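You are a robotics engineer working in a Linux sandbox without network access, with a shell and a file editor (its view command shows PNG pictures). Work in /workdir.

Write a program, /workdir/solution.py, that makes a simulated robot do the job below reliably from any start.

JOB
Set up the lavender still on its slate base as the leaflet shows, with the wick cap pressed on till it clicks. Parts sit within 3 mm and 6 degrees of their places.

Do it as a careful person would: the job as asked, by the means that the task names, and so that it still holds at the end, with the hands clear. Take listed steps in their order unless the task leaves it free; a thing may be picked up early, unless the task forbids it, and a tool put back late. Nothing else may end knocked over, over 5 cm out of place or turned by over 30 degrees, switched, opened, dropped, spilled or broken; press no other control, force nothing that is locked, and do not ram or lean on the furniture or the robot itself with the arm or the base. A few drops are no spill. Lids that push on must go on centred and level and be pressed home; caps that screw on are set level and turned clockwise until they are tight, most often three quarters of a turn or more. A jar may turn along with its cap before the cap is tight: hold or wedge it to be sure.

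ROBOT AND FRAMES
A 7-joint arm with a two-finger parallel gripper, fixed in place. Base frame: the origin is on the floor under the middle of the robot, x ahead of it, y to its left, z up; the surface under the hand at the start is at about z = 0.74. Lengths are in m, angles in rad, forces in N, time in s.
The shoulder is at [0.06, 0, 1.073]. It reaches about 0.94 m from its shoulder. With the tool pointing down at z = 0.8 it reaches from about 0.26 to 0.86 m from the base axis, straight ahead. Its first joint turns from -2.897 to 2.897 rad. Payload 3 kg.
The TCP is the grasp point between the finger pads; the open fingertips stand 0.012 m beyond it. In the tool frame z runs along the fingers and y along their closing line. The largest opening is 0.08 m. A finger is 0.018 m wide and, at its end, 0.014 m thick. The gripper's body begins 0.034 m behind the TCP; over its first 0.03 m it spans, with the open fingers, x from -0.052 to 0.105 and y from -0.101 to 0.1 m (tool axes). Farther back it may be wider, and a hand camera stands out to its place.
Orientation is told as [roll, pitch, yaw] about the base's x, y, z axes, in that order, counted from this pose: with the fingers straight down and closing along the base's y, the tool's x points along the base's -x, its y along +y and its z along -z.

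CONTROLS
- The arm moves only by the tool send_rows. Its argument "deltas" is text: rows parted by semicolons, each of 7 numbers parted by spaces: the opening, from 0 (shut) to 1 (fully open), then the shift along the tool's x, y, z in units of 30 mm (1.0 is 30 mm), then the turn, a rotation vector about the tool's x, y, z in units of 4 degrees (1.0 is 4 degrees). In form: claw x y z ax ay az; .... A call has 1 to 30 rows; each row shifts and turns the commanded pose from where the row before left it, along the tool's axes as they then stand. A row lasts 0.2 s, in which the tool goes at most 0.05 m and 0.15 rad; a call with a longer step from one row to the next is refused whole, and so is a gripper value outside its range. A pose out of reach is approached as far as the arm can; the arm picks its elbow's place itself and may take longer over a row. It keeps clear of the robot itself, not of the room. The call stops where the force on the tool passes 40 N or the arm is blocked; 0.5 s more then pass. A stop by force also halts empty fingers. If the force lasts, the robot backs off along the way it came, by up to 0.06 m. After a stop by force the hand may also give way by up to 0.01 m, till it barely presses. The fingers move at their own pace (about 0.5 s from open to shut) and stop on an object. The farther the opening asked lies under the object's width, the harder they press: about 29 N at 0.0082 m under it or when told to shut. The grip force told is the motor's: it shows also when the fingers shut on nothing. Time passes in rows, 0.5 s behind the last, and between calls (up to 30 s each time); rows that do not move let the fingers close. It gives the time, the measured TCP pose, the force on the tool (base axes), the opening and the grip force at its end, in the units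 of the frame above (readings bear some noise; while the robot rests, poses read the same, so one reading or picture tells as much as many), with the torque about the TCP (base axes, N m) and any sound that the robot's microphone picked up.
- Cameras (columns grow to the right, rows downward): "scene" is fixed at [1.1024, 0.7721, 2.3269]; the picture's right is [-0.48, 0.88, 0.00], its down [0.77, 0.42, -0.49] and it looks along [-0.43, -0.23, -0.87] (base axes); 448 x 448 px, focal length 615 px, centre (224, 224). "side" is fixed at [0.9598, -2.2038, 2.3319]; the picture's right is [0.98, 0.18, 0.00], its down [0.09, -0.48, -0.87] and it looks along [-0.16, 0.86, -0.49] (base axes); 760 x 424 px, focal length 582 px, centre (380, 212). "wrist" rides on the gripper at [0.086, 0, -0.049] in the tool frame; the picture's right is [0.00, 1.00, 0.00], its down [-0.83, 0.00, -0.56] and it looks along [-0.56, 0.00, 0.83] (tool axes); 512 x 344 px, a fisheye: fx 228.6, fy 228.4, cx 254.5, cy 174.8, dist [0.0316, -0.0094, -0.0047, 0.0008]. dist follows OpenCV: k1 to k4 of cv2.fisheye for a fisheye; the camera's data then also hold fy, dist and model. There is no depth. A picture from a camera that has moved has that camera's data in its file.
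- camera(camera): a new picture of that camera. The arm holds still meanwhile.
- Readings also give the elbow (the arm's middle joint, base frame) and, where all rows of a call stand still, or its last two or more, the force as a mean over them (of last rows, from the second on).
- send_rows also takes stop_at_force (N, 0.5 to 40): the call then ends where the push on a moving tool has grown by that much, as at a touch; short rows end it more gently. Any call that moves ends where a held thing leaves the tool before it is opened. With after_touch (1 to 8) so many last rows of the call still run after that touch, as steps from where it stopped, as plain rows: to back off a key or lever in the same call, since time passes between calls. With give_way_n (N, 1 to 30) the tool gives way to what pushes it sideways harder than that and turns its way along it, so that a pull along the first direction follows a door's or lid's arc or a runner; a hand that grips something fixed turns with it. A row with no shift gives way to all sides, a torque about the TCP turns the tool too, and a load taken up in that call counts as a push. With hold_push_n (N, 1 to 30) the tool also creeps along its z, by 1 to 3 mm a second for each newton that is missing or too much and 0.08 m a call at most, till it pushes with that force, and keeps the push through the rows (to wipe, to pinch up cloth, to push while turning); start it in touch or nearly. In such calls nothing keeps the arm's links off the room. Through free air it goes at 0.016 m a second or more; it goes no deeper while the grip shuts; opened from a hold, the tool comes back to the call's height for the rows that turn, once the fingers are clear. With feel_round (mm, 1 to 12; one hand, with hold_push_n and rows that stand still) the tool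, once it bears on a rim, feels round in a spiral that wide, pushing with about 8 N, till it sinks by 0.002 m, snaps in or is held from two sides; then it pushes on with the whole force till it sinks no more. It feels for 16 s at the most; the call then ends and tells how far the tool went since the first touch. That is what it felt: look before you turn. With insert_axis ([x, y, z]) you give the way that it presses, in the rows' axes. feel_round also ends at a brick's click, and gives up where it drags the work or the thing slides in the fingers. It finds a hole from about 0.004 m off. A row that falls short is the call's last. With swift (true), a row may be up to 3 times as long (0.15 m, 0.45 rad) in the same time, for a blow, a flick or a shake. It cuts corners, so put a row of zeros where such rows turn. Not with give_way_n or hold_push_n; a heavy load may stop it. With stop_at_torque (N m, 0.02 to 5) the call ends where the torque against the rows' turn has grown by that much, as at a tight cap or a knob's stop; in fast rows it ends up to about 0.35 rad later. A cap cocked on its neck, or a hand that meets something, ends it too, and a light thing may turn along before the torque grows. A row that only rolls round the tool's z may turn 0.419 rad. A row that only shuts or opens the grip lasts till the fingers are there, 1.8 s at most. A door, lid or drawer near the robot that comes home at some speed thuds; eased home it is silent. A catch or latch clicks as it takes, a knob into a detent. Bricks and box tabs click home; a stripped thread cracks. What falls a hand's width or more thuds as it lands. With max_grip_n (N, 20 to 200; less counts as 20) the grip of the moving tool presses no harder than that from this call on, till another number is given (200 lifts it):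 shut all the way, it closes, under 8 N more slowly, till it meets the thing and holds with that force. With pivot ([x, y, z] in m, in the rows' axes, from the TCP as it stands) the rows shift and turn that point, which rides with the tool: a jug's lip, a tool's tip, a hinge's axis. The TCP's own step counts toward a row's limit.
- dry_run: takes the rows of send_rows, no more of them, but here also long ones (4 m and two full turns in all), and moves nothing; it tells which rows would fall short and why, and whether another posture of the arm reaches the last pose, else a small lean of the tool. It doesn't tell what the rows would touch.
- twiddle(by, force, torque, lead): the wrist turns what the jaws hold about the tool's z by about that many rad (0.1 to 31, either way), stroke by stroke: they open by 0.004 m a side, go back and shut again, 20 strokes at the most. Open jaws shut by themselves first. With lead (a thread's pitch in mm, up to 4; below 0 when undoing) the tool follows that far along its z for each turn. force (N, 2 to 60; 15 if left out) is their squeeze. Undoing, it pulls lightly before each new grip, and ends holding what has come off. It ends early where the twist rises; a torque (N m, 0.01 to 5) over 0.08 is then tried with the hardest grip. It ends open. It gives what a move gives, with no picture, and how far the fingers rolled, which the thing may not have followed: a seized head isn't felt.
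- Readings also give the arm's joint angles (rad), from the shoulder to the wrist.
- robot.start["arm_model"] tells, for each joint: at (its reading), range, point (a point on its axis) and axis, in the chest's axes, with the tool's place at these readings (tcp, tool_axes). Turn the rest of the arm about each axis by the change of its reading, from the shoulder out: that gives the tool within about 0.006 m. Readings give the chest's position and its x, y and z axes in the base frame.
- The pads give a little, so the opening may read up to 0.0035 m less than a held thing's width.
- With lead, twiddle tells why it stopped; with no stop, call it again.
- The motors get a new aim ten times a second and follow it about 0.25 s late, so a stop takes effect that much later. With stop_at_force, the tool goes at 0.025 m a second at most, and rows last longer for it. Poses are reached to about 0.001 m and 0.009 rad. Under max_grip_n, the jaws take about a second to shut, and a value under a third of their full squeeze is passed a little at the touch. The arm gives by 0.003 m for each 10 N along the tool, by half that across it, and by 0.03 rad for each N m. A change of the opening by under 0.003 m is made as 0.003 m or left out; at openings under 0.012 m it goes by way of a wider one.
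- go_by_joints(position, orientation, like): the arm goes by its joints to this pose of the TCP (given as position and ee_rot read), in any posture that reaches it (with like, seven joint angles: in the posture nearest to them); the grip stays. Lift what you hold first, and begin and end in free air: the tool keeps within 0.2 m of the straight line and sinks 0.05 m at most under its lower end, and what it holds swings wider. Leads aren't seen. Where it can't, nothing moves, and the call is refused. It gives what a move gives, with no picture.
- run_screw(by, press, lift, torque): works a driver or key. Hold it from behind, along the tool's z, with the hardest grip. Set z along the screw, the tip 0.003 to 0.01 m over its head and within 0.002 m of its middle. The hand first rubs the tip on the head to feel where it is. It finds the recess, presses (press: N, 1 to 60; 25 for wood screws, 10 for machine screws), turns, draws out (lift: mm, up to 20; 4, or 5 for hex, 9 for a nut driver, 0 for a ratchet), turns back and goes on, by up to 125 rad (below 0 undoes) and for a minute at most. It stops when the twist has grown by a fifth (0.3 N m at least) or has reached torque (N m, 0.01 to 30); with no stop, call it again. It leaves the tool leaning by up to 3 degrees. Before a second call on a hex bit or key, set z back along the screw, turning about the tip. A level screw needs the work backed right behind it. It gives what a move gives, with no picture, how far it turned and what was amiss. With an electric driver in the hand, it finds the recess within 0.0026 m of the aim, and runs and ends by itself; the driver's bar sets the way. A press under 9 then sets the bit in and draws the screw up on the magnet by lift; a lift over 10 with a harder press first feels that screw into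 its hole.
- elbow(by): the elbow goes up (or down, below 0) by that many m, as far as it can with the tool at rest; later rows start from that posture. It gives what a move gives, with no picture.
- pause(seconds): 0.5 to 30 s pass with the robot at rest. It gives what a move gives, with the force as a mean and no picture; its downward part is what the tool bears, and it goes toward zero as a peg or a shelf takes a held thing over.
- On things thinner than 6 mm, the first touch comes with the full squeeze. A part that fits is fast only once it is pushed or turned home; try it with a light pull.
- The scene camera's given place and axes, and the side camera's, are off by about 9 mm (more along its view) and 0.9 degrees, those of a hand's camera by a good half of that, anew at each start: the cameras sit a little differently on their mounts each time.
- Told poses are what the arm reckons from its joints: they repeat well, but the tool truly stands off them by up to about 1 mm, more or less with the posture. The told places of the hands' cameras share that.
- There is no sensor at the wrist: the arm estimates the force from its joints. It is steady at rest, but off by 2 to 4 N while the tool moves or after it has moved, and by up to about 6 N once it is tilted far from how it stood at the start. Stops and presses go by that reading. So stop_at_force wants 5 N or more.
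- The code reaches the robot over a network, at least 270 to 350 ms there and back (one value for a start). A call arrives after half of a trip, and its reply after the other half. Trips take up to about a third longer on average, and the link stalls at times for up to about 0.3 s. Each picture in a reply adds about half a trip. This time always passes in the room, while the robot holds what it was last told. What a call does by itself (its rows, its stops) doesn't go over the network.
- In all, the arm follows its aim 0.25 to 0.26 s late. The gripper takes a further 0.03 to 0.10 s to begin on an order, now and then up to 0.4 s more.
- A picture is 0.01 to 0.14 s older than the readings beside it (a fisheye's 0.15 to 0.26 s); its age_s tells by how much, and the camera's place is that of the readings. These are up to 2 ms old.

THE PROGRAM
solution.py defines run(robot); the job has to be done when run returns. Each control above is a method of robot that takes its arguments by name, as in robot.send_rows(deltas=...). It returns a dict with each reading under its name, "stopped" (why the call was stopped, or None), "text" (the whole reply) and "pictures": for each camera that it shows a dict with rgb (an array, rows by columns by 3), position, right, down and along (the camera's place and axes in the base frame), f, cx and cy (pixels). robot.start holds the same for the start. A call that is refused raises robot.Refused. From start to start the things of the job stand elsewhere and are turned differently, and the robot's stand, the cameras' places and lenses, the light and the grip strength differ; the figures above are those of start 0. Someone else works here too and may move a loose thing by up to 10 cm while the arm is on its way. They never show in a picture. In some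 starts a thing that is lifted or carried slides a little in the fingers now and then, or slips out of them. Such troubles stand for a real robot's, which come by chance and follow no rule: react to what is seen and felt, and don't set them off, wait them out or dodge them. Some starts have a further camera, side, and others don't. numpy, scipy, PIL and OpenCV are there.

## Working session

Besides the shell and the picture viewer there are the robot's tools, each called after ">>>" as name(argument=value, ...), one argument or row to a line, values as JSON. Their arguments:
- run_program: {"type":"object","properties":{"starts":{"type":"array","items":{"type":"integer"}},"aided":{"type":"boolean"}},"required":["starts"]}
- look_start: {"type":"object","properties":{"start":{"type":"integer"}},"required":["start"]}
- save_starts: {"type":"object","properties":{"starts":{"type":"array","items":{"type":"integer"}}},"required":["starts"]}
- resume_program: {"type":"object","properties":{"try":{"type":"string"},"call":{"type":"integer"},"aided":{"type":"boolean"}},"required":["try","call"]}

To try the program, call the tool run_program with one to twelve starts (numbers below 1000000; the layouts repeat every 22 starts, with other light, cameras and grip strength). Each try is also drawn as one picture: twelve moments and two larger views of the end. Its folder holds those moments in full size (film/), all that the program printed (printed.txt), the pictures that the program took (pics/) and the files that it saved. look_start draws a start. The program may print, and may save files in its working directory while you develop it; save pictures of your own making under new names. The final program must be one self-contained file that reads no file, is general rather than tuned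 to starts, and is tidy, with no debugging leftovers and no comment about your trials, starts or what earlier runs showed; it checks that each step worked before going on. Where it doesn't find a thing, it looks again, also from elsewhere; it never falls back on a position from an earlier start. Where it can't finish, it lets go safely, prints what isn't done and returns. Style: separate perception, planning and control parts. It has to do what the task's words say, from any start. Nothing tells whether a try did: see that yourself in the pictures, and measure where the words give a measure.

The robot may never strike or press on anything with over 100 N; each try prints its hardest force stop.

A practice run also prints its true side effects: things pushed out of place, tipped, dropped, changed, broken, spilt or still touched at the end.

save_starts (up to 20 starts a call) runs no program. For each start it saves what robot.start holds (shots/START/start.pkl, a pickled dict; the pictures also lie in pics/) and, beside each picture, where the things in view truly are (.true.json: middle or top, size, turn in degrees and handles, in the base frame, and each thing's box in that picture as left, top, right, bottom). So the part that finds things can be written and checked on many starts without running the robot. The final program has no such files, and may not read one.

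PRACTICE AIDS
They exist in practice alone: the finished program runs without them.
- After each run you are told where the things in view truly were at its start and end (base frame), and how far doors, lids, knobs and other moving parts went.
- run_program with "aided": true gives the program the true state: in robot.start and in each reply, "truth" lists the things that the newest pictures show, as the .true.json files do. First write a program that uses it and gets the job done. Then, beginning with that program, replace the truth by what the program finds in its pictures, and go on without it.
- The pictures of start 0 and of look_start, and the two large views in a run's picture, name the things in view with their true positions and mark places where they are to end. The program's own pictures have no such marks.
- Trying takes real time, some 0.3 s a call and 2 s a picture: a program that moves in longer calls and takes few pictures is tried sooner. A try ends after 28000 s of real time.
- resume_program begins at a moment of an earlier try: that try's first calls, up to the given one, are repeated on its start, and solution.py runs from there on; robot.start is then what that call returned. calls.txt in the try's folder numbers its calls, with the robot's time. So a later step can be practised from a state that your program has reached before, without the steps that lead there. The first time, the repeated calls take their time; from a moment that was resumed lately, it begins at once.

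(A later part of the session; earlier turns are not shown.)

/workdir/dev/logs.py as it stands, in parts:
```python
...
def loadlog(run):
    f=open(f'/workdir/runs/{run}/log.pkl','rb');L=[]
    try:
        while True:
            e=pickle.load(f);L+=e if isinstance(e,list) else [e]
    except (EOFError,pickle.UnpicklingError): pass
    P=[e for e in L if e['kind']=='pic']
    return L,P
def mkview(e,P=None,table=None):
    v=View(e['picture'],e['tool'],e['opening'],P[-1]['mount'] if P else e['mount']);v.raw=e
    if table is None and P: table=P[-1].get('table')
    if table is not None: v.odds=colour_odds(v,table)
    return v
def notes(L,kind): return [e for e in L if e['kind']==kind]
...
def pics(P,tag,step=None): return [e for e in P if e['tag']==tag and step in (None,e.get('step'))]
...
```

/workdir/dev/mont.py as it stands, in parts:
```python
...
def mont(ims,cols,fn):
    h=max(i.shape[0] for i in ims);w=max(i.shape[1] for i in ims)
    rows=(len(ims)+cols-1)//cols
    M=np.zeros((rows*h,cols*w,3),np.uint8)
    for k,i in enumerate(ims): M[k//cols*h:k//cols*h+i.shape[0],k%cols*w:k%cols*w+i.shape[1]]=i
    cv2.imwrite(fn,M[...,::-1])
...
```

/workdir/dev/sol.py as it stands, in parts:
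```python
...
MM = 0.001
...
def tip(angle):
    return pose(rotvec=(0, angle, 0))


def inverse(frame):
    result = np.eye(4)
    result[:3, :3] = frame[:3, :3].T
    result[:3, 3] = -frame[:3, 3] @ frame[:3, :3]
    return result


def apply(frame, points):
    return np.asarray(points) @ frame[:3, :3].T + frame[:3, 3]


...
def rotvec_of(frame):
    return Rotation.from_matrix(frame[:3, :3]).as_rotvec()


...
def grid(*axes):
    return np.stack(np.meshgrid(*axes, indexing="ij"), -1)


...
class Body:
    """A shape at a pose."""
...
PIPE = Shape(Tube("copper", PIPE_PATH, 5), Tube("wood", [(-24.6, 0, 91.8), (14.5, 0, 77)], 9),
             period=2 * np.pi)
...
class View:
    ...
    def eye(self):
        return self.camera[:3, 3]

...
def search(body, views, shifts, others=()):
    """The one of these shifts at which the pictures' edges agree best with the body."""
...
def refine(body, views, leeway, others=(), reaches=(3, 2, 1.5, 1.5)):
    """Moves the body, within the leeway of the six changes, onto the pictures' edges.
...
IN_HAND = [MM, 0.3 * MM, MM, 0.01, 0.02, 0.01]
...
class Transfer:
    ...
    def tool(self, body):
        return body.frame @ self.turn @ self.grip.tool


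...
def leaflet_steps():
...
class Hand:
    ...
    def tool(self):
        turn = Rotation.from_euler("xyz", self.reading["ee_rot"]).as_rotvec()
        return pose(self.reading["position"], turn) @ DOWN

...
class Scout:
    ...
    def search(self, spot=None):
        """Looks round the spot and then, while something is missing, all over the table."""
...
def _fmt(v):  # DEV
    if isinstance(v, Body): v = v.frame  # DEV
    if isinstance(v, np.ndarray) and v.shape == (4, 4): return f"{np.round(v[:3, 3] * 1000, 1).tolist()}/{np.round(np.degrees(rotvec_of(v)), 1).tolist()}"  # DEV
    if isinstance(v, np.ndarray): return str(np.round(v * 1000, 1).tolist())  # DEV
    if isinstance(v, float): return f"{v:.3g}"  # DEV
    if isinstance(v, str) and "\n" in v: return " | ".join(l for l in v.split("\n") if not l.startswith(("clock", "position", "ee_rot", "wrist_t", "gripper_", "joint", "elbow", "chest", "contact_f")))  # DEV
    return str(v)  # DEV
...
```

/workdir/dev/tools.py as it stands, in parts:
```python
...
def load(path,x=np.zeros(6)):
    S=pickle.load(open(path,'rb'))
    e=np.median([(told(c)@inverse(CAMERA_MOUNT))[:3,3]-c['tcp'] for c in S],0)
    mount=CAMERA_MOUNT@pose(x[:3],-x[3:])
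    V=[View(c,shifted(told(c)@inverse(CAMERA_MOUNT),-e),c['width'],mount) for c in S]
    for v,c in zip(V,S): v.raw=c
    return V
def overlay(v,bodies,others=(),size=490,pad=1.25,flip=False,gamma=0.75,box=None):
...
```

```bash
cd /workdir/runs; for k in 3 6 11; do echo == $k; awk '/^measure \[head\]/{f=1} f{print}' 012_start$k/log.txt | grep -v "pic " | cut -c1-330 | sed 's/stopped in row.*asked.*/STOP/; s/mean force: [^|]*//' | head -$([ $k = 3 ] && echo 75 || echo 24); done
```

```text
== 3
measure [head] off=[0.0, -0.3, 0.0]/[0.0, 0.0, 108.0] shown=0.731 misfit=0.114
   c396 t773.7 n1  p[0.3801, 0.5153, 1.0424] F[-1.4, -0.2, -0.3] w0.0331 g0.1 
   c397 t778.7 n21  p[0.2927, 0.7712, 0.8962] F[-1.8, -0.6, 0.3] w0.0331 g0.0 
look [pipe] body=[301.8, 774.5, 752.3]/[0.0, 0.0, -32.1] was=[302.2, 774.7, 752.3]/[0.0, 0.0, -32.3] quality=0.654 grip=[-5.0, 0.0, 84.4]/[-172.5, 4.3, 0.0] cost=1.69
   c399 t780.8 n2  p[0.2949, 0.7723, 0.8756] F[-3.6, -0.2, -0.2] w0.0331 g0.0 
   c400 t782.3 n1 {'stop_at_force': 8} p[0.2954, 0.7752, 0.8597] F[-3.1, -2.3, -1.1] w0.0331 g0.1 
   c401 t783.8 n1 {'stop_at_force': 8} p[0.297, 0.7759, 0.8443] F[-2.9, -1.4, -0.7] w0.0331 g0.1 
   c402 t785.0 n1 {'stop_at_force': 8} p[0.2974, 0.7776, 0.8364] F[-2.4, -1.8, 1.0] w0.0331 g0.0 
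   c403 t786.9 n4  p[0.2982, 0.7778, 0.8364] F[-2.0, -2.6, 0.6] w0.0171 g24.0 
shut [pipe] held=[4.9, 11.5, 83.2]/[172.7, -4.2, -0.3] shown=0.822
   c405 t790.3 n9  p[0.2976, 0.7775, 0.8965] F[-3.3, -1.3, -1.9] w0.0171 g23.9 
   c406 t795.2 n20  p[0.4252, 0.4653, 1.0287] F[-2.6, -0.3, -0.6] w0.017 g24.3 
load [pipe] held=[4.9, 10.7, 83.2]/[172.7, -4.2, -0.3] kept_shown=0.614 slid=[-0.0, -0.0, -0.1] shown=0.614
slate [pipe] slate=[429.9, 462.2, 740.3]/[0.0, 0.0, -47.7] was=[429.4, 462.0, 740.3]/[0.0, 0.0, -47.7] shown=0.95
   c408 t797.5 n1 {'stop_at_force': 8} p[0.4272, 0.4654, 1.0118] F[-2.2, -1.9, 0.9] w0.017 g24.1 
   c409 t798.7 n1 {'stop_at_force': 8} p[0.4271, 0.4655, 1.0039] F[-1.6, -1.4, 1.4] w0.017 g24.0 
   c410 t799.8 n1 {'stop_at_force': 8} p[0.4271, 0.4656, 0.9995] F[-3.5, -0.7, -0.4] w0.017 g23.4 
   c411 t801.3 n9 {'stop_at_force': 6} p[0.427, 0.4655, 0.9986] F[-1.6, -0.9, 0.2] w0.0171 g24.2 STOP
sunk [pipe] touched=True proud=16.3 miss=[0.3, 0.8, 16.3]
load [pipe] held=[4.9, 10.7, 83.2]/[172.7, -4.2, -0.3] kept_shown=0.575 slid=[0.1, -0.1, 7.0] shown=0.401
   c413 t803.6 n4 {'hold_push_n': 10} p[0.4272, 0.4658, 0.9985] F[-3.3, -2.5, 10.3] w0.0171 g23.9 
pushed [pipe] proud=16.2
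   c414 t806.0 n8  p[0.4272, 0.465, 1.037] F[-2.7, -1.7, -0.4] w0.0171 g23.6 
   c415 t807.7 n4  p[0.4269, 0.465, 1.0262] F[-2.8, -0.6, 2.1] w0.0171 g24.3 
load [pipe] held=[4.9, 10.7, 83.2]/[172.7, -4.2, -0.3] kept_shown=0.628 slid=[0.1, 0.0, -0.2] shown=0.628
slate [pipe] slate=[429.8, 462.1, 740.3]/[0.0, 0.0, -47.7] was=[429.4, 462.0, 740.3]/[0.0, 0.0, -47.7] shown=0.956
   c417 t809.9 n1 {'stop_at_force': 8} p[0.427, 0.4652, 1.0118] F[-3.3, -1.4, 0.5] w0.0171 g23.9 
   c418 t811.0 n1 {'stop_at_force': 8} p[0.4273, 0.4653, 1.0046] F[-5.3, -0.2, 0.1] w0.0171 g23.6 
   c419 t812.2 n1 {'stop_at_force': 8} p[0.4263, 0.4653, 0.9991] F[-1.4, -1.3, 2.0] w0.0171 g24.0 
   c420 t813.6 n9 {'stop_at_force': 6} p[0.4259, 0.4653, 0.9991] F[-0.4, -1.0, 1.8] w0.0171 g23.8 STOP
sunk [pipe] touched=True proud=16.8 miss=[-0.8, 0.8, 16.8]
load [pipe] held=[4.9, 10.7, 83.2]/[172.7, -4.2, -0.3] kept_shown=0.574 slid=[0.0, 0.0, 2.3] shown=0.519
   c422 t815.9 n4 {'hold_push_n': 10} p[0.4263, 0.4655, 0.999] F[-1.2, -2.7, 10.0] w0.0171 g23.8 
pushed [pipe] proud=16.7
   c423 t825.6 n5 {'hold_push_n': 10, 'feel_round': 3} p[0.4223, 0.4694, 0.9906] F[-4.1, -0.7, 2.9] w0.017 g23.7 | the tool went since the first touch: [-0.004, 0.0039, -0.0083] | stopped in row 5: it sank and bears again, or is held from two sides; the commanded pose is now the measured one
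felt [pipe] proud=8.39 text=| the tool went since the first touch: [-0.004, 0.0039, -0.0083] | stopped in row 5: it sank and bears again, or is held from two sides; the commanded pose is now the measured one
   c424 t828.0 n8  p[0.4229, 0.4692, 1.0344] F[-3.4, -1.0, 0.6] w0.017 g23.8 
   c425 t829.7 n4  p[0.4265, 0.4653, 1.0267] F[-2.1, -1.7, 0.6] w0.017 g24.2 
load [pipe] held=[4.9, 10.7, 83.2]/[172.7, -4.2, -0.3] kept_shown=0.466 slid=[0.2, 0.0, -0.2] shown=0.466
slate [pipe] slate=[429.7, 462.1, 740.3]/[0.0, 0.0, -47.7] was=[429.4, 462.0, 740.3]/[0.0, 0.0, -47.7] shown=0.953
   c427 t831.9 n1 {'stop_at_force': 8} p[0.4266, 0.465, 1.0111] F[-2.7, -1.7, -1.9] w0.017 g24.2 
   c428 t833.0 n1 {'stop_at_force': 8} p[0.427, 0.4657, 1.0053] F[-2.3, -0.9, 0.5] w0.017 g23.8 
   c429 t834.1 n1 {'stop_at_force': 8} p[0.4276, 0.4655, 1.0001] F[-1.3, -2.1, 3.1] w0.0172 g23.9 
   c430 t835.6 n9 {'stop_at_force': 6} p[0.4275, 0.4657, 0.9985] F[-2.4, -3.0, 1.0] w0.0173 g24.5 STOP
sunk [pipe] touched=True proud=16.2 miss=[0.3, 1.1, 16.2]
load [pipe] held=[4.9, 10.7, 83.2]/[172.7, -4.2, -0.3] kept_shown=0.555 slid=[0.2, -0.0, 7.5] shown=0.427
   c432 t838.0 n4 {'hold_push_n': 10} p[0.4277, 0.4659, 0.9985] F[-5.1, -3.8, 11.3] w0.0173 g23.8 
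pushed [pipe] proud=16.2
   c433 t844.0 n5 {'hold_push_n': 10, 'feel_round': 3} p[0.4257, 0.47, 0.9911] F[-5.3, -2.0, 0.3] w0.0171 g23.9 | the tool went since the first touch: [-0.002, 0.0042, -0.0076] | stopped in row 5: it sank and bears again, or is held from two sides; the commanded pose is now the measured one
felt [pipe] proud=9.1 text=| the tool went since the first touch: [-0.002, 0.0042, -0.0076] | stopped in row 5: it sank and bears again, or is held from two sides; the commanded pose is now the measured one
   c434 t846.4 n8  p[0.4263, 0.4701, 1.0343] F[-3.4, -1.3, -2.5] w0.0171 g24.0 
   c435 t851.4 n20  p[0.2971, 0.7771, 0.8818] F[-3.4, -2.6, -0.4] w0.0171 g24.0 
load [pipe] held=[4.9, 10.7, 83.2]/[172.7, -4.2, -0.3] kept_shown=0.669 slid=[0.1, -0.1, 6.5] shown=0.495
   c437 t853.4 n1 {'stop_at_force': 8} p[0.299, 0.7767, 0.8664] F[-4.1, 0.5, -0.7] w0.0171 g23.8 
   c438 t854.6 n1 {'stop_at_force': 8} p[0.2979, 0.7769, 0.8597] F[-2.3, -0.9, 2.2] w0.0171 g24.3 
   c439 t855.7 n1 {'stop_at_force': 8} p[0.2986, 0.7773, 0.8551] F[-4.1, -1.0, 3.3] w0.0171 g24.2 
   c440 t857.3 n9 {'stop_at_force': 6} p[0.2994, 0.7777, 0.8526] F[-2.1, -1.2, 3.0] w0.0173 g23.8 STOP
   c441 t859.0 n3  p[0.2989, 0.7773, 0.8525] F[-4.0, 0.0, 0.2] w0.0323 g0.1 
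   c442 t861.7 n9  p[0.2949, 0.7713, 0.9118] F[-3.4, -1.0, -1.3] w0.0323 g0.1 
trouble [pipe] what=the pipe won't go in tool=[294.9, 771.3, 911.8]/[-165.4, 52.5, -2.9]
before placed 17 missing [] 
   c443 t864.2 n8  p[0.2947, 0.7712, 0.9516] F[-3.3, -0.7, -1.1] w0.0323 g0.0 
   c444 t865.7 n1  p[0.2948, 0.7712, 0.9515] F[-3.1, -0.6, -0.8] w0.08 g0.1 
   c445 t872.7 n34  p[0.4295, 0.4683, 1.0259] F[-3.2, -1.3, 0.1] w0.08 g0.2 
   c446 t874.4 n34  p[0.4308, 0.4614, 1.0269] F[-3.4, -2.1, -0.7] w0.08 g0.1 
   c448 t879.9 n20  p[0.4162, 0.4463, 1.0269] F[-2.3, -2.1, 0.1] w0.08 g0.1 
   c450 t885.7 n21  p[0.4304, 0.4624, 1.0265] F[-0.6, -1.4, -0.3] w0.08 g0.0 
   c452 t891.4 n21  p[0.4299, 0.4626, 1.028] F[-4.1, -1.3, 0.3] w0.08 g0.1 
inspect [pipe] name=head seated_shown=0.693 free_shown=0.736 off=0.463 part=[1.1, 0.8, 0.0]/[0.0, -0.0, 107.9]
inspect [pipe] name=coil seated_shown=0.529 free_shown=0.582 off=0.446 part=[0.8, -1.0, -0.0]/[-0.0, 0.0, -0.5]
doubt [pipe] shape=PIPE body=[301.8, 774.5, 752.3]/[0.0, 0.0, -32.1] quality=0.331
scene placed 17 missing [] 
   c454 t895.5 n1  p[0.43, 0.4626, 1.028] F[-4.2, -1.3, 0.6] w0.0318 g0.1 
   c455 t902.5 n30  p[0.2941, 0.7709, 0.8962] F[-1.1, -0.2, 1.7] w0.0318 g0.2 
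look [pipe] body=[302.0, 776.1, 752.3]/[0.0, 0.0, -32.3] was=[301.8, 774.5, 752.3]/[0.0, 0.0, -32.1] quality=0.356 grip=[-5.0, 0.0, 84.4]/[-172.5, 4.3, 0.0] cost=1.68
== 6
measure [head] off=[-0.3, 0.8, 0.0]/[-0.0, 0.0, 108.0] shown=0.693 misfit=0.284
   c398 t803.7 n1  p[0.4201, 0.5558, 1.0433] F[0.7, 1.6, -1.9] w0.0241 g0.1 
   c399 t810.7 n37  p[0.4302, 0.7932, 0.9873] F[0.2, 0.0, -1.7] w0.0241 g0.0 
   c400 t812.5 n37  p[0.4305, 0.7935, 0.8989] F[1.3, 1.2, -1.8] w0.0241 g0.3 the wrist leant on something, up to 31 N | stops so far: 1 | stopped in row 5: the arm was blocked (hand on something outside); the commanded pose is now the measured one
trouble [pipe] what=the arm didn't get to where it was sent tool=[430.5, 793.5, 898.9]/[-75.0, -112.0, -67.9]
before placed 17 missing [] 
   c401 t814.9 n8  p[0.4304, 0.794, 0.9383] F[0.7, 0.8, -0.9] w0.0241 g0.1 | stops so far: 1
   c402 t816.4 n1  p[0.4305, 0.794, 0.9385] F[0.7, 0.8, -0.9] w0.0799 g0.1 | stops so far: 1
   c403 t822.3 n25  p[0.3388, 0.5977, 0.9068] F[-0.1, 1.2, -2.0] w0.0799 g0.0 | stops so far: 1
scene placed 17 missing [] 
   c405 t847.7 n1  p[0.3388, 0.5977, 0.9068] F[0.0, 1.3, -2.0] w0.0241 g0.1 | stops so far: 1
   c406 t853.1 n25  p[0.4323, 0.7942, 0.8981] F[0.3, 1.3, -1.5] w0.0241 g0.0 the wrist leant on something, up to 6 N | stops so far: 2, the hardest at 40 N | stopped in row 23: the force on the tool passed its limit at 40 N (the readings are from after the stop); the commanded pose is now the measured one
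trouble [pipe] what=the arm didn't get to where it was sent tool=[432.3, 794.2, 898.1]/[-75.3, -111.8, -67.9]
before placed 17 missing [] 
   c407 t855.5 n8  p[0.4321, 0.7946, 0.9382] F[-0.4, 2.8, -0.6] w0.0241 g0.0 | stops so far: 2, the hardest at 40 N
   c408 t857.0 n1  p[0.4321, 0.7946, 0.938] F[-0.4, 2.8, -0.5] w0.0799 g0.0 | stops so far: 2, the hardest at 40 N
   c409 t860.5 n1  p[0.4321, 0.7946, 0.938] F[-0.4, 2.7, -0.5] w0.0799 g0.0 | stops so far: 2, the hardest at 40 N
   c410 t867.4 n51  p[0.561, 0.3095, 1.0506] F[2.0, 1.5, -3.2] w0.0799 g0.1 stops so far: 2, the hardest at 40 N
   c411 t872.5 n51  p[0.455, 0.0701, 1.0502] F[-0.4, 1.3, -0.5] w0.0799 g0.1 | stops so far: 2, the hardest at 40 N
   c413 t876.0 n10  p[0.3913, 0.2237, 1.0504] F[-0.7, 2.1, -1.9] w0.0799 g0.0 | stops so far: 2, the hardest at 40 N
   c415 t879.5 n10  p[0.2714, 0.3386, 1.0503] F[0.1, 2.0, -1.5] w0.0799 g0.0 | stops so far: 2, the hardest at 40 N
   c417 t883.0 n10  p[0.1159, 0.3959, 1.0501] F[0.3, 4.0, -1.0] w0.0799 g0.0 | stops so far: 2, the hardest at 40 N
   c419 t887.1 n10  p[-0.0501, 0.3837, 1.0504] F[1.2, 1.8, -1.3] w0.0799 g0.0 | stops so far: 2, the hardest at 40 N
   c421 t891.0 n12  p[-0.0691, 0.6067, 1.0506] F[-0.2, 1.8, -2.8] w0.0799 g0.0 | stops so far: 2, the hardest at 40 N
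== 11
measure [head] off=[-0.7, -0.9, 0.0]/[-0.0, 0.0, 24.0] shown=0.623 misfit=0.399
   c400 t809.3 n1  p[0.4346, 0.5639, 1.0421] F[-1.7, 0.3, -0.6] w0.0333 g0.0 
   c401 t816.3 n30  p[0.3928, 0.7986, 0.8883] F[-2.2, -1.3, 0.9] w0.0333 g0.1 
look [pipe] body=[384.1, 839.3, 751.9]/[0.0, 0.0, 148.5] was=[389.1, 840.3, 751.9]/[0.0, 0.0, 148.1] quality=0.159 grip=[-14.3, 0.0, 87.9]/[-24.8, 162.0, -53.7] cost=9.14
trouble [pipe] what=a part isn't where it was tool=[392.8, 798.6, 888.3]/[-141.6, 18.0, -3.7]
before placed 17 missing [] 
   c403 t819.5 n8  p[0.3933, 0.7984, 0.9285] F[-1.1, -1.8, -1.8] w0.0333 g0.2 
   c404 t820.9 n1  p[0.3932, 0.7984, 0.9282] F[-1.1, -1.8, -1.9] w0.08 g0.0 
   c405 t827.9 n38  p[0.3122, 0.6368, 0.9082] F[-1.2, 1.4, 1.0] w0.08 g0.2 
   c406 t830.5 n38  p[0.3006, 0.6151, 0.9057] F[-1.3, 0.3, 0.4] w0.08 g0.1 
   c408 t836.0 n20  p[0.293, 0.5958, 0.9066] F[-1.4, -0.2, 0.1] w0.08 g0.0 
   c410 t841.8 n21  p[0.3005, 0.614, 0.9045] F[-2.1, 0.1, 0.4] w0.08 g0.1 
   c412 t847.5 n21  p[0.3009, 0.615, 0.9061] F[-1.4, -0.3, 1.0] w0.08 g0.1 
doubt [pipe] shape=PIPE body=[389.1, 840.3, 751.9]/[0.0, 0.0, 148.1] quality=0.115
stray [pipe] body=[463.1, 915.2, 744.9]/[85.8, -17.1, -18.1] quality=0.171
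scene placed 17 missing ['pipe'] 
   c414 t852.2 n1  p[0.3009, 0.615, 0.9061] F[-1.4, -0.2, 1.0] w0.08 g0.0 
   c415 t859.2 n40  p[0.4829, 0.1679, 1.0501] F[-1.3, 0.8, 0.9] w0.08 g0.0 
   c416 t862.0 n40  p[0.4571, 0.0693, 1.0498] F[-1.2, 1.9, 1.1] w0.08 g0.1 
   c418 t865.8 n11  p[0.3912, 0.2229, 1.0497] F[-1.2, -0.7, 0.1] w0.08 g0.0 
   c420 t869.2 n10  p[0.2716, 0.3394, 1.0498] F[-0.1, 0.3, -0.7] w0.08 g0.1 
   c422 t872.7 n10  p[0.1152, 0.3955, 1.05] F[-0.7, 1.2, 0.5] w0.08 g0.1 
   c424 t877.3 n10  p[-0.0497, 0.3843, 1.05] F[-0.9, 0.8, 0.7] w0.08 g0.1 
   c426 t881.2 n12  p[-0.0695, 0.6062, 1.0495] F[-1.7, -1.3, 1.4] w0.08 g0.1 
```

View /workdir/runs/012_start3/film.png

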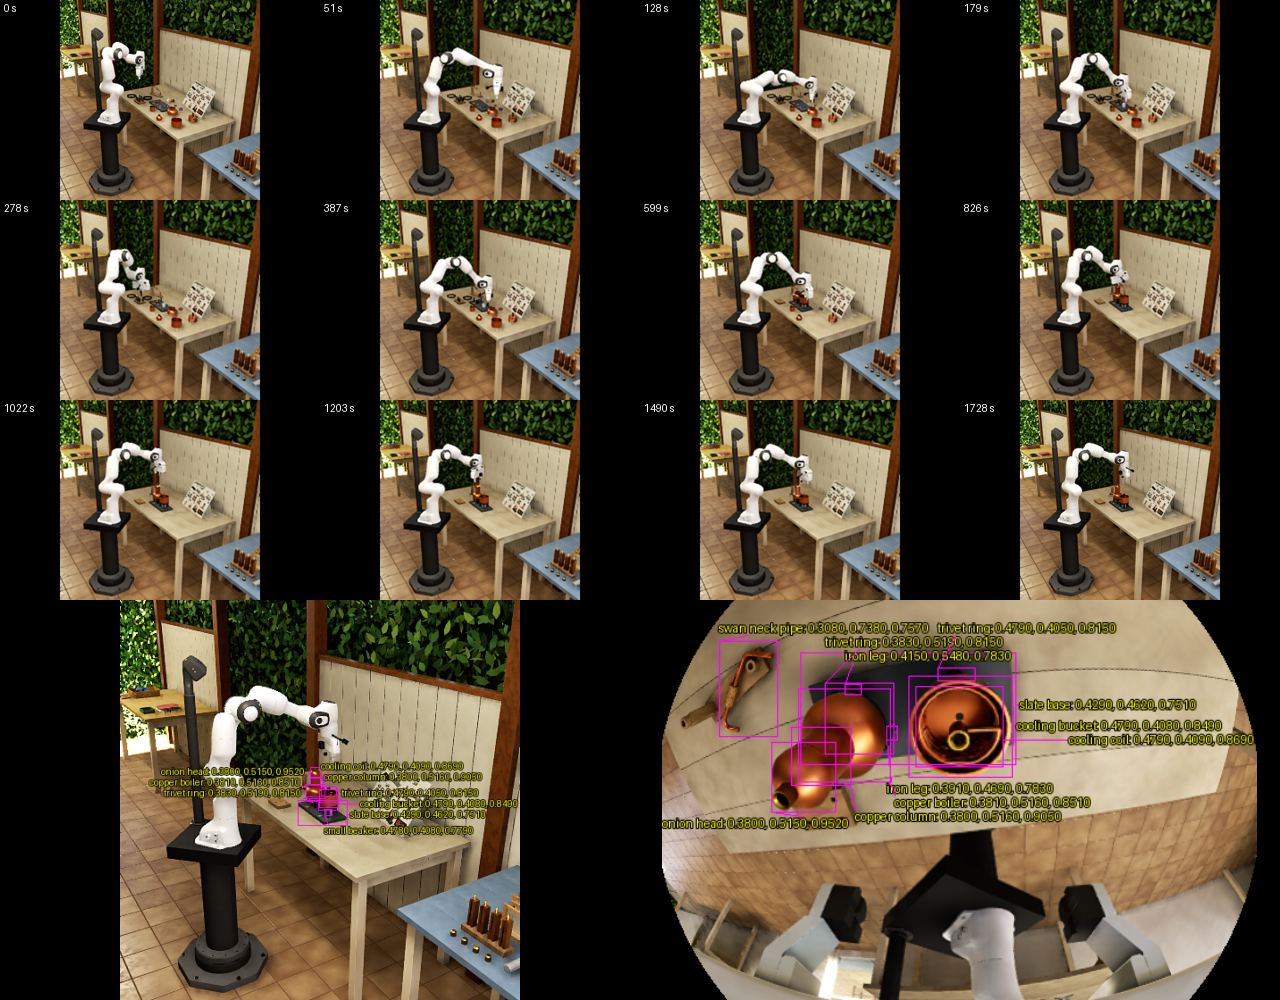

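```bash
cd /workdir/dev; cat mont.py; cat > i1.py <<'EOF'
from logs import *
ims=[]
for run in ['012_start3','012_start0','012_start10']:
    L,P=loadlog(run)
    look=[e for e in notes(L,'look') if e['step']=='pipe'][0];sh=[e for e in notes(L,'shut') if e['step']=='pipe'][0];ld=[e for e in notes(L,'load') if e['step']=='pipe'][0]
    vl=mkview(pics(P,'line_up','pipe')[0],P);vs=mkview(pics(P,'take','pipe')[0],P);vc=mkview(pics(P,'carry','pipe')[0],P)
    t=[t for t in vl.raw['truth'] if 'neck' in t['name']];print(t)
    b=Body(PIPE,look['body'])
    f,s=refine(b,[vl],[2*MM,2*MM,1*MM,.05,.05,.05]);print(run,'look',sol._fmt(inverse(b.frame)@f.frame),s)
    f,s=refine(b,[vl,vs],[2*MM,2*MM,1*MM,.05,.05,.05]);print(run,'look+shut',sol._fmt(inverse(b.frame)@f.frame),s)
    f,s=refine(b,[vs],[1*MM,1*MM,1*MM,.05,.05,.05]);print(run,'shut',sol._fmt(inverse(b.frame)@f.frame),s)
    h=Body(PIPE,vc.tool@ld['held'])
    f,s=refine(h,[vc],[1*MM,1*MM,1*MM,.05,.05,.05],reaches=(6,5,4,3,2,1.5,1.5));print(run,'carry',sol._fmt(inverse(h.frame)@f.frame),s)
    print([t for t in vc.raw['truth'] if 'neck' in t['name']], apply(h.frame,(PIPE.low+PIPE.high)/2)*1000)
    if run!='012_start10': ims+=[overlay(vl,[b]),overlay(vs,[b]),overlay(vc,[h])]
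mont(ims,3)
EOF
python3 i1.py
```

```text
import sys,pickle,cv2,numpy as np
def mont(ims,cols,fn):
    h=max(i.shape[0] for i in ims);w=max(i.shape[1] for i in ims)
    rows=(len(ims)+cols-1)//cols
    M=np.zeros((rows*h,cols*w,3),np.uint8)
    for k,i in enumerate(ims): M[k//cols*h:k//cols*h+i.shape[0],k%cols*w:k%cols*w+i.shape[1]]=i
    cv2.imwrite(fn,M[...,::-1])
def lab(im,t):
    im=np.ascontiguousarray(im).copy();cv2.putText(im,str(t),(5,18),0,0.55,(255,255,0),1,cv2.LINE_AA);return im
if __name__=='__main__':
    S=pickle.load(open(sys.argv[1],'rb'));a,b=int(sys.argv[2]),int(sys.argv[3])
    mont([lab(c['rgb'],f"{i} {c['tag']}") for i,c in list(enumerate(S))[a:b]],3,'view/m.png')
[{'name': 'swan neck pipe', 'centre': [0.302, 0.774, 0.807], 'size': [0.158, 0.018, 0.11], 'yaw': -32.0, 'tilt': 0, 'foot_top_z': [0.752, 0.862]}]
012_start3 look [-0.2, -0.6, -0.0]/[-0.4, 0.4, 0.2] 0.8662953096277574
012_start3 look+shut [0.3, 0.4, 0.0]/[0.3, 0.2, -0.1] 0.6667243288274397
012_start3 shut [0.2, -0.5, 0.0]/[-0.8, 0.0, 0.6] 0.8678477360652044
012_start3 carry [-0.6, 0.0, 0.2]/[-0.1, 0.3, 0.2] 0.5948652048579982
[] [428.4  461.95 999.04]
[]
012_start0 look [-0.3, 0.4, -0.1]/[0.2, 0.2, -0.0] 0.8169314845078657
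012_start0 look+shut [-0.1, 0.4, 0.2]/[0.3, 0.1, -0.2] 0.7837599881719596
012_start0 shut [-0.1, 0.4, 0.2]/[0.3, 0.0, -0.3] 0.7548868892757037
012_start0 carry [0.4, 0.6, 0.2]/[0.3, -0.2, -0.4] 0.7552974081446981
[] [446.41 445.33 994.16]
[]
012_start10 look [0.0, 0.4, -0.1]/[0.2, 0.0, -0.1] 0.8403146395119288
012_start10 look+shut [-0.1, 1.7, 0.0]/[1.2, -0.1, -0.5] 0.8719442862051504
012_start10 shut [-0.0, 1.1, 0.1]/[0.7, -0.1, -0.4] 0.9080556965560365
012_start10 carry [0.2, -0.1, -0.1]/[0.5, -0.2, -0.5] 0.8756656788013599
[] [595.93 530.79 996.56]Traceback (most recent call last):
  File "/workdir/dev/i1.py", line 16, in <module>
    mont(ims,3)
    ~~~~^^^^^^^
TypeError: mont() missing 1 required positional argument: 'fn'
```

View /workdir/view/m.png

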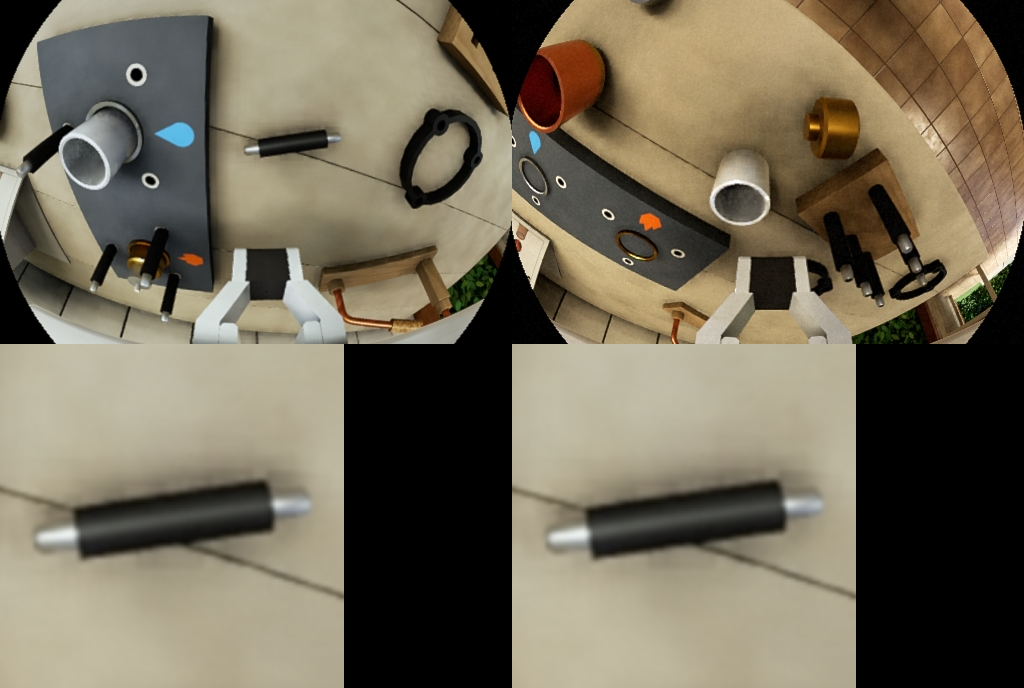

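```bash
cd /workdir/dev; sed -i "s#def mont(ims,cols,fn):#def mont(ims,cols,fn='/workdir/view/m.png'):#" mont.py; python3 i1.py >/dev/null
```

```text
(no output)
```

View /workdir/view/m.png

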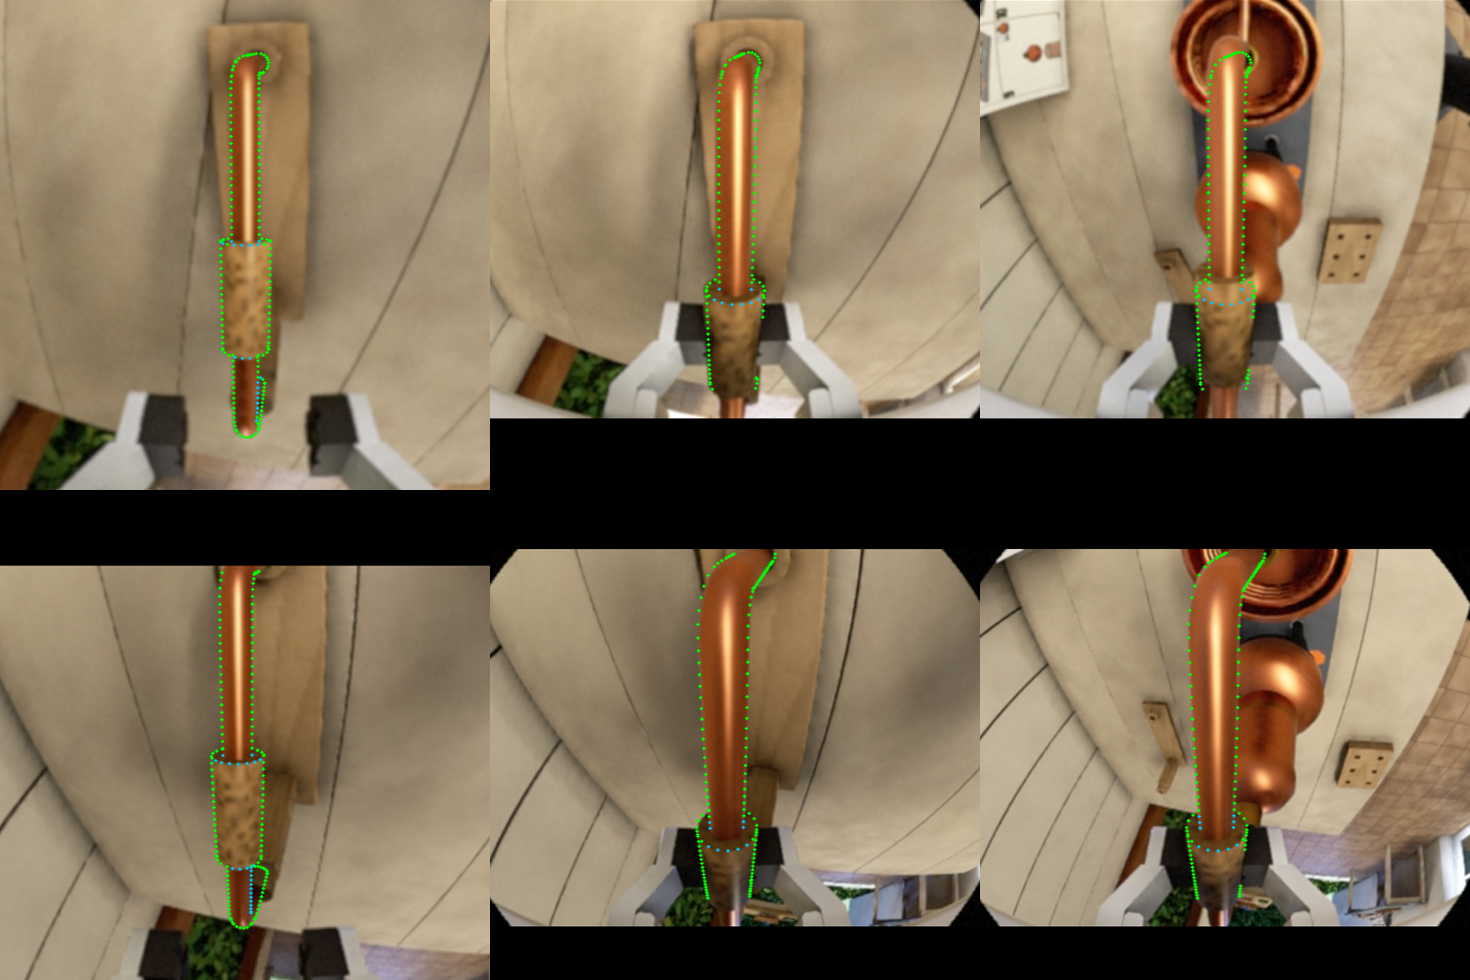

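```bash
cd /workdir/dev; cat > i2.py <<'EOF'
from logs import *
S={s.name:s for s in leaflet_steps()}
def local(view):
    l=copy.copy(view);l.tool,l.camera=np.eye(4),inverse(view.tool)@view.camera;return l
def fit3(load,lv):
    sh=grid(np.arange(-10,10.1,.7),[0],np.arange(-6,16.1,.7)).reshape(-1,3)*MM
    c=[search(Body(load.shape,tip(p)@load.frame),[lv],sh) for p in np.radians([-9,-6,-3,0,3,6,9])]
    fits=[refine(b,[lv],[2*MM,.3*MM,2*MM,.01,.04,.01]) for b,_ in sorted(c,key=lambda f:-f[1])[:3]]
    return max(fits,key=lambda f:f[1]),max(x[1] for x in c)
if __name__=='__main__':
  for run in sys.argv[1:]:
    L,P=loadlog(run);last=None;n=0;seen=Counter()
    for e in L:
        if e['kind']=='pic': last=e
        if e['kind']=='load' and e['step'] in S:
            seen[e['step']]+=1
            if seen[e['step']]>3: continue
            v=mkview(last,P);lv=local(v);load=Body(S[e['step']].shape,e['held'])
            k,ks=refine(load,[lv],IN_HAND);_,ka=search(k,[lv],np.zeros((1,3)))
            (b,s),a=fit3(load,lv);_,ba=search(b,[lv],np.zeros((1,3)))
            d=b.frame@inverse(load.frame);foot=(b.frame-load.frame)[:3,3]*1000
            n+=1
            if np.linalg.norm(foot)>1.5 or ks<0.5: print(run[4:],e['step'],last['tag'],f'kept {ks:.2f}/{ka:.2f} best {s:.2f}/{ba:.2f} tcp',(d[:3,3]*1000).round(1),np.degrees(rotvec_of(d)).round(1),'foot',foot.round(1),'g',(-v.tool[2,:3]).round(2))
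    print(run,n)
EOF
python3 i2.py 012_start3 012_start10 012_start0 > /tmp/a.txt & python3 i2.py 012_start11 012_start6 012_start5 > /tmp/b.txt; wait; cat /tmp/a.txt /tmp/b.txt
```

```text
start3 burner carry kept 0.48/0.28 best 0.84/0.62 tcp [-0.5  0.1  4.8] [ 0.  -0.3 -0. ] foot [-0.6  0.1  4.8] g [-0.  0.  1.]
start3 beaker carry kept 0.75/0.74 best 0.84/0.64 tcp [ 0.7 -0.  -0.6] [ 0.  -5.4  0. ] foot [-2.  -0.  -0.8] g [-0.01  0.    1.  ]
start3 wick cap carry kept 0.25/0.19 best 0.82/0.57 tcp [-2.2  0.1 -0.4] [ 0.  -2.4 -0. ] foot [-2.8  0.1 -0.4] g [-0.  0.  1.]
start3 wick cap insert kept 0.34/0.15 best 0.72/0.52 tcp [-2.   0.1 -0.5] [0.  0.1 0. ] foot [-2.   0.1 -0.5] g [-0.01  0.01  1.  ]
start3 leg 1 carry kept 0.89/0.66 best 0.82/0.64 tcp [-1.4 -0.1  1.9] [ 0.1  0.2 -0. ] foot [-1.3 -0.2  1.9] g [ 0.01 -0.    1.  ]
start3 leg 3 carry kept 0.55/0.42 best 0.57/0.42 tcp [ 6.6  0.  -3.2] [ 0.  -9.1  0. ] foot [-2.  0. -4.] g [0.   0.01 1.  ]
start3 leg 4 carry kept 0.56/0.37 best 0.77/0.64 tcp [-3.9  0.1 12.9] [-0.   5.7  0. ] foot [ 1.7  0.1 12.6] g [-0.  0.  1.]
start3 leg 4 insert kept 0.77/0.60 best 0.78/0.60 tcp [-0.9  0.2  7. ] [ 0.1 -3.2  0. ] foot [-4.9  0.1  6.9] g [-0.  0.  1.]
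start3 leg 4 carry kept 0.82/0.76 best 0.84/0.75 tcp [-3.9  0.1  2.3] [ 0.   3.4 -0. ] foot [0.4 0.1 2.1] g [-0.01  0.01  1.  ]
start3 leg 5 carry kept 0.64/0.45 best 0.60/0.43 tcp [ 7.3  0.  -2.2] [ 0.1 -9.5  0. ] foot [-1.8 -0.  -3. ] g [-0.  0.  1.]
start3 coil carry kept 0.58/0.48 best 0.61/0.47 tcp [-1.4  0.1 -0.9] [ 0.3  2.2 -0. ] foot [ 1.6 -0.3 -0.9] g [-0.  0.  1.]
start3 head carry kept 0.73/0.56 best 0.69/0.54 tcp [-0.5  0.  -1. ] [-0.   2.5  0. ] foot [ 2.2  0.  -1. ] g [-0.  0.  1.]
start3 pipe carry kept 0.61/0.32 best 0.77/0.53 tcp [ 6.6 -0.1  2.1] [-0.1  0.2 -0.2] foot [ 6.9 -0.   2. ] g [0.   0.13 0.99]
start3 pipe insert kept 0.57/0.27 best 0.68/0.51 tcp [ 8.2 -0.1 -0.4] [-0.1 -2.1 -0.1] foot [ 5.2  0.  -0.2] g [0.01 0.13 0.99]
start3 pipe carry kept 0.63/0.34 best 0.66/0.55 tcp [ 5.8 -0.1  2. ] [-0.1 -0.2  0. ] foot [5.5 0.1 2. ] g [0.   0.12 0.99]
start3 head carry kept 0.27/0.20 best 0.76/0.58 tcp [0.6 0.  6.3] [ 0.   0.2 -0. ] foot [0.8 0.  6.3] g [-0.01 -0.    1.  ]
start3 coil carry kept 0.54/0.45 best 0.70/0.50 tcp [-1.2  0.1 -0.8] [ 0.1 -0.3  0. ] foot [-1.6  0.  -0.8] g [-0.  0.  1.]
012_start3 25
start10 wick cap carry kept 0.45/0.20 best 0.80/0.62 tcp [ 0.3  0.1 -1.8] [-0.  -0.1  0. ] foot [ 0.3  0.1 -1.8] g [ 0.27 -0.    0.96]
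start10 leg 1 carry kept 0.61/0.45 best 0.67/0.49 tcp [ 6.1 -0.  -3.8] [-0.  -3.3 -0. ] foot [ 2.9 -0.  -4.8] g [-0.28  0.    0.96]
start10 leg 2 carry kept 0.60/0.37 best 0.61/0.37 tcp [-9.8  0.1 13.7] [-0.  -2.8 -0. ] foot [-12.4   0.1  12.5] g [-0.41  0.    0.91]
start10 leg 3 carry kept 0.56/0.34 best 0.57/0.36 tcp [ 7.1  0.1 -3.3] [ 0. -6.  0.] foot [ 1.4  0.1 -3.6] g [0.   0.01 1.  ]
start10 leg 4 carry kept 0.69/0.52 best 0.60/0.50 tcp [ 6.7  0.  -3.3] [-0.  -5.7 -0. ] foot [ 1.1  0.1 -3.7] g [ 0. -0.  1.]
start10 leg 6 carry kept 0.64/0.42 best 0.60/0.42 tcp [ 3.8  0.1 -2.2] [ 0.1 -3.1  0. ] foot [ 0.9 -0.  -2.3] g [-0. -0.  1.]
start10 flame ring carry kept 0.35/0.19 best 0.64/0.53 tcp [-0.2  0.1  2.9] [0.2 1.1 0. ] foot [0.1 0.  3.1] g [-0.  0.  1.]
start10 flame ring carry kept 0.32/0.18 best 0.76/0.64 tcp [-0.5  0.1 -0.4] [0.1 7.1 0.1] foot [ 1.6  0.1 -0.6] g [0.01 0.   1.  ]
start10 boiler carry kept 0.66/0.73 best 0.64/0.69 tcp [ 2.1  0.  -1.3] [0.  0.4 0. ] foot [ 2.6  0.  -1.4] g [0.13 0.   0.99]
start10 column carry kept 0.50/0.73 best 0.69/0.72 tcp [-0.2  0.2 -0.4] [ 0.  -2.4 -0. ] foot [-1.9  0.2 -0.1] g [0.15 0.   0.99]
start10 cartridge carry kept 0.74/0.65 best 0.72/0.66 tcp [-2.4 -0.   1.4] [-0.   0.3  0. ] foot [-2.3 -0.   1.3] g [0.27 0.   0.96]
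start10 head carry kept 0.34/0.30 best 0.79/0.68 tcp [3.5 0.  2. ] [-0.1 -3.1  0. ] foot [0.2 0.1 2.8] g [ 0.28 -0.    0.96]
012_start10 22
start0 beaker carry kept 0.74/0.69 best 0.88/0.85 tcp [-0.3  0.1 -1.1] [ 0.1 -2.1 -0. ] foot [-1.4  0.  -1.1] g [ 0. -0.  1.]
start0 leg 1 carry kept 0.77/0.63 best 0.70/0.66 tcp [ 6.4  0.  -2.6] [-0. -6.  0.] foot [ 0.6  0.  -2.9] g [ 0. -0.  1.]
start0 leg 2 carry kept 0.59/0.40 best 0.62/0.45 tcp [ 6.2  0.  -2.5] [ 0.  -8.8  0. ] foot [-2.2 -0.  -3.2] g [ 0.   -0.01  1.  ]
start0 leg 3 carry kept 0.52/0.52 best 0.63/0.46 tcp [4.2 0.1 0.4] [-0.  -9.3 -0. ] foot [-4.8  0.1 -0.3] g [-0.01  0.    1.  ]
start0 leg 6 carry kept 0.58/0.47 best 0.65/0.53 tcp [ 5.5  0.  -2.5] [-0.  -8.7 -0. ] foot [-2.7  0.1 -3.1] g [-0.01  0.    1.  ]
start0 boiler carry kept 0.67/0.67 best 0.63/0.61 tcp [-1.2  0.  -1.3] [-0.1  2.8 -0. ] foot [ 2.4  0.2 -1.4] g [-0.  0.  1.]
start0 coil carry kept 0.50/0.50 best 0.78/0.57 tcp [-2.1 -0.  -0.5] [ 0.   0.2 -0. ] foot [-1.8 -0.1 -0.5] g [-0.01 -0.01  1.  ]
start0 head carry kept 0.66/0.58 best 0.74/0.57 tcp [-1.2  0.1 -0.9] [-0.   2.9  0. ] foot [ 1.8  0.1 -1. ] g [0.   0.01 1.  ]
start0 pipe carry kept 0.69/0.49 best 0.68/0.43 tcp [-0.7 -0.   1.2] [0.  2.2 0. ] foot [ 2.1 -0.   0.2] g [0.27 0.25 0.93]
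012_start0 19
start11 burner carry kept 0.70/0.61 best 0.76/0.63 tcp [-1.9  0.   0.2] [ 0.  -1.8 -0. ] foot [-2.6  0.   0.2] g [0. 0. 1.]
start11 beaker carry kept 0.71/0.52 best 0.88/0.79 tcp [-0.3  0.1 -1.5] [-0.  -0.2  0. ] foot [-0.4  0.2 -1.5] g [0.14 0.   0.99]
start11 leg 2 carry kept 0.61/0.46 best 0.71/0.48 tcp [ 4.1  0.1 -1. ] [ 0.1 -8.6  0. ] foot [-4.1  0.  -1.7] g [-0.  0.  1.]
start11 leg 3 carry kept 0.56/0.38 best 0.49/0.46 tcp [-0.1  0.1  0.2] [-0.  -5.6 -0. ] foot [-5.6  0.1 -0. ] g [-0.01  0.    1.  ]
start11 leg 6 carry kept 0.66/0.52 best 0.63/0.53 tcp [-4.8  0.1  2. ] [-0.   2.9 -0. ] foot [-1.9  0.2  2.8] g [-0.28 -0.    0.96]
start11 drop ring insert kept 0.47/0.39 best 0.55/0.47 tcp [-0.5  0.  -4.1] [-0.   1.8  0.1] foot [ 0.1  0.  -4.1] g [-0.    0.02  1.  ]
start11 coil carry kept 0.62/0.53 best 0.63/0.61 tcp [-2.3 -0.   2.4] [ 0.   0.5 -0. ] foot [-1.6 -0.1  2.5] g [-0.13  0.    0.99]
start11 head carry kept 0.63/0.64 best 0.74/0.68 tcp [-0.3 -0.1 -1.5] [0.  2.8 0. ] foot [ 2.6 -0.1 -1.5] g [ 0. -0.  1.]
012_start11 18
start6 beaker carry kept 0.74/0.68 best 0.88/0.72 tcp [-0.5  0.1 -0.3] [-0.  -3.1 -0. ] foot [-2.   0.1 -0.3] g [-0. -0.  1.]
start6 leg 3 carry kept 0.51/0.31 best 0.53/0.32 tcp [ 0.6  0.  -0.1] [-0.  -5.7 -0. ] foot [-4.8  0.  -0.4] g [-0.01 -0.    1.  ]
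start6 boiler carry kept 0.58/0.54 best 0.63/0.52 tcp [-0.9 -0.  -0.5] [-0.   2.9  0. ] foot [ 2.9  0.1 -0.5] g [ 0. -0.  1.]
012_start6 20
012_start5 4
```

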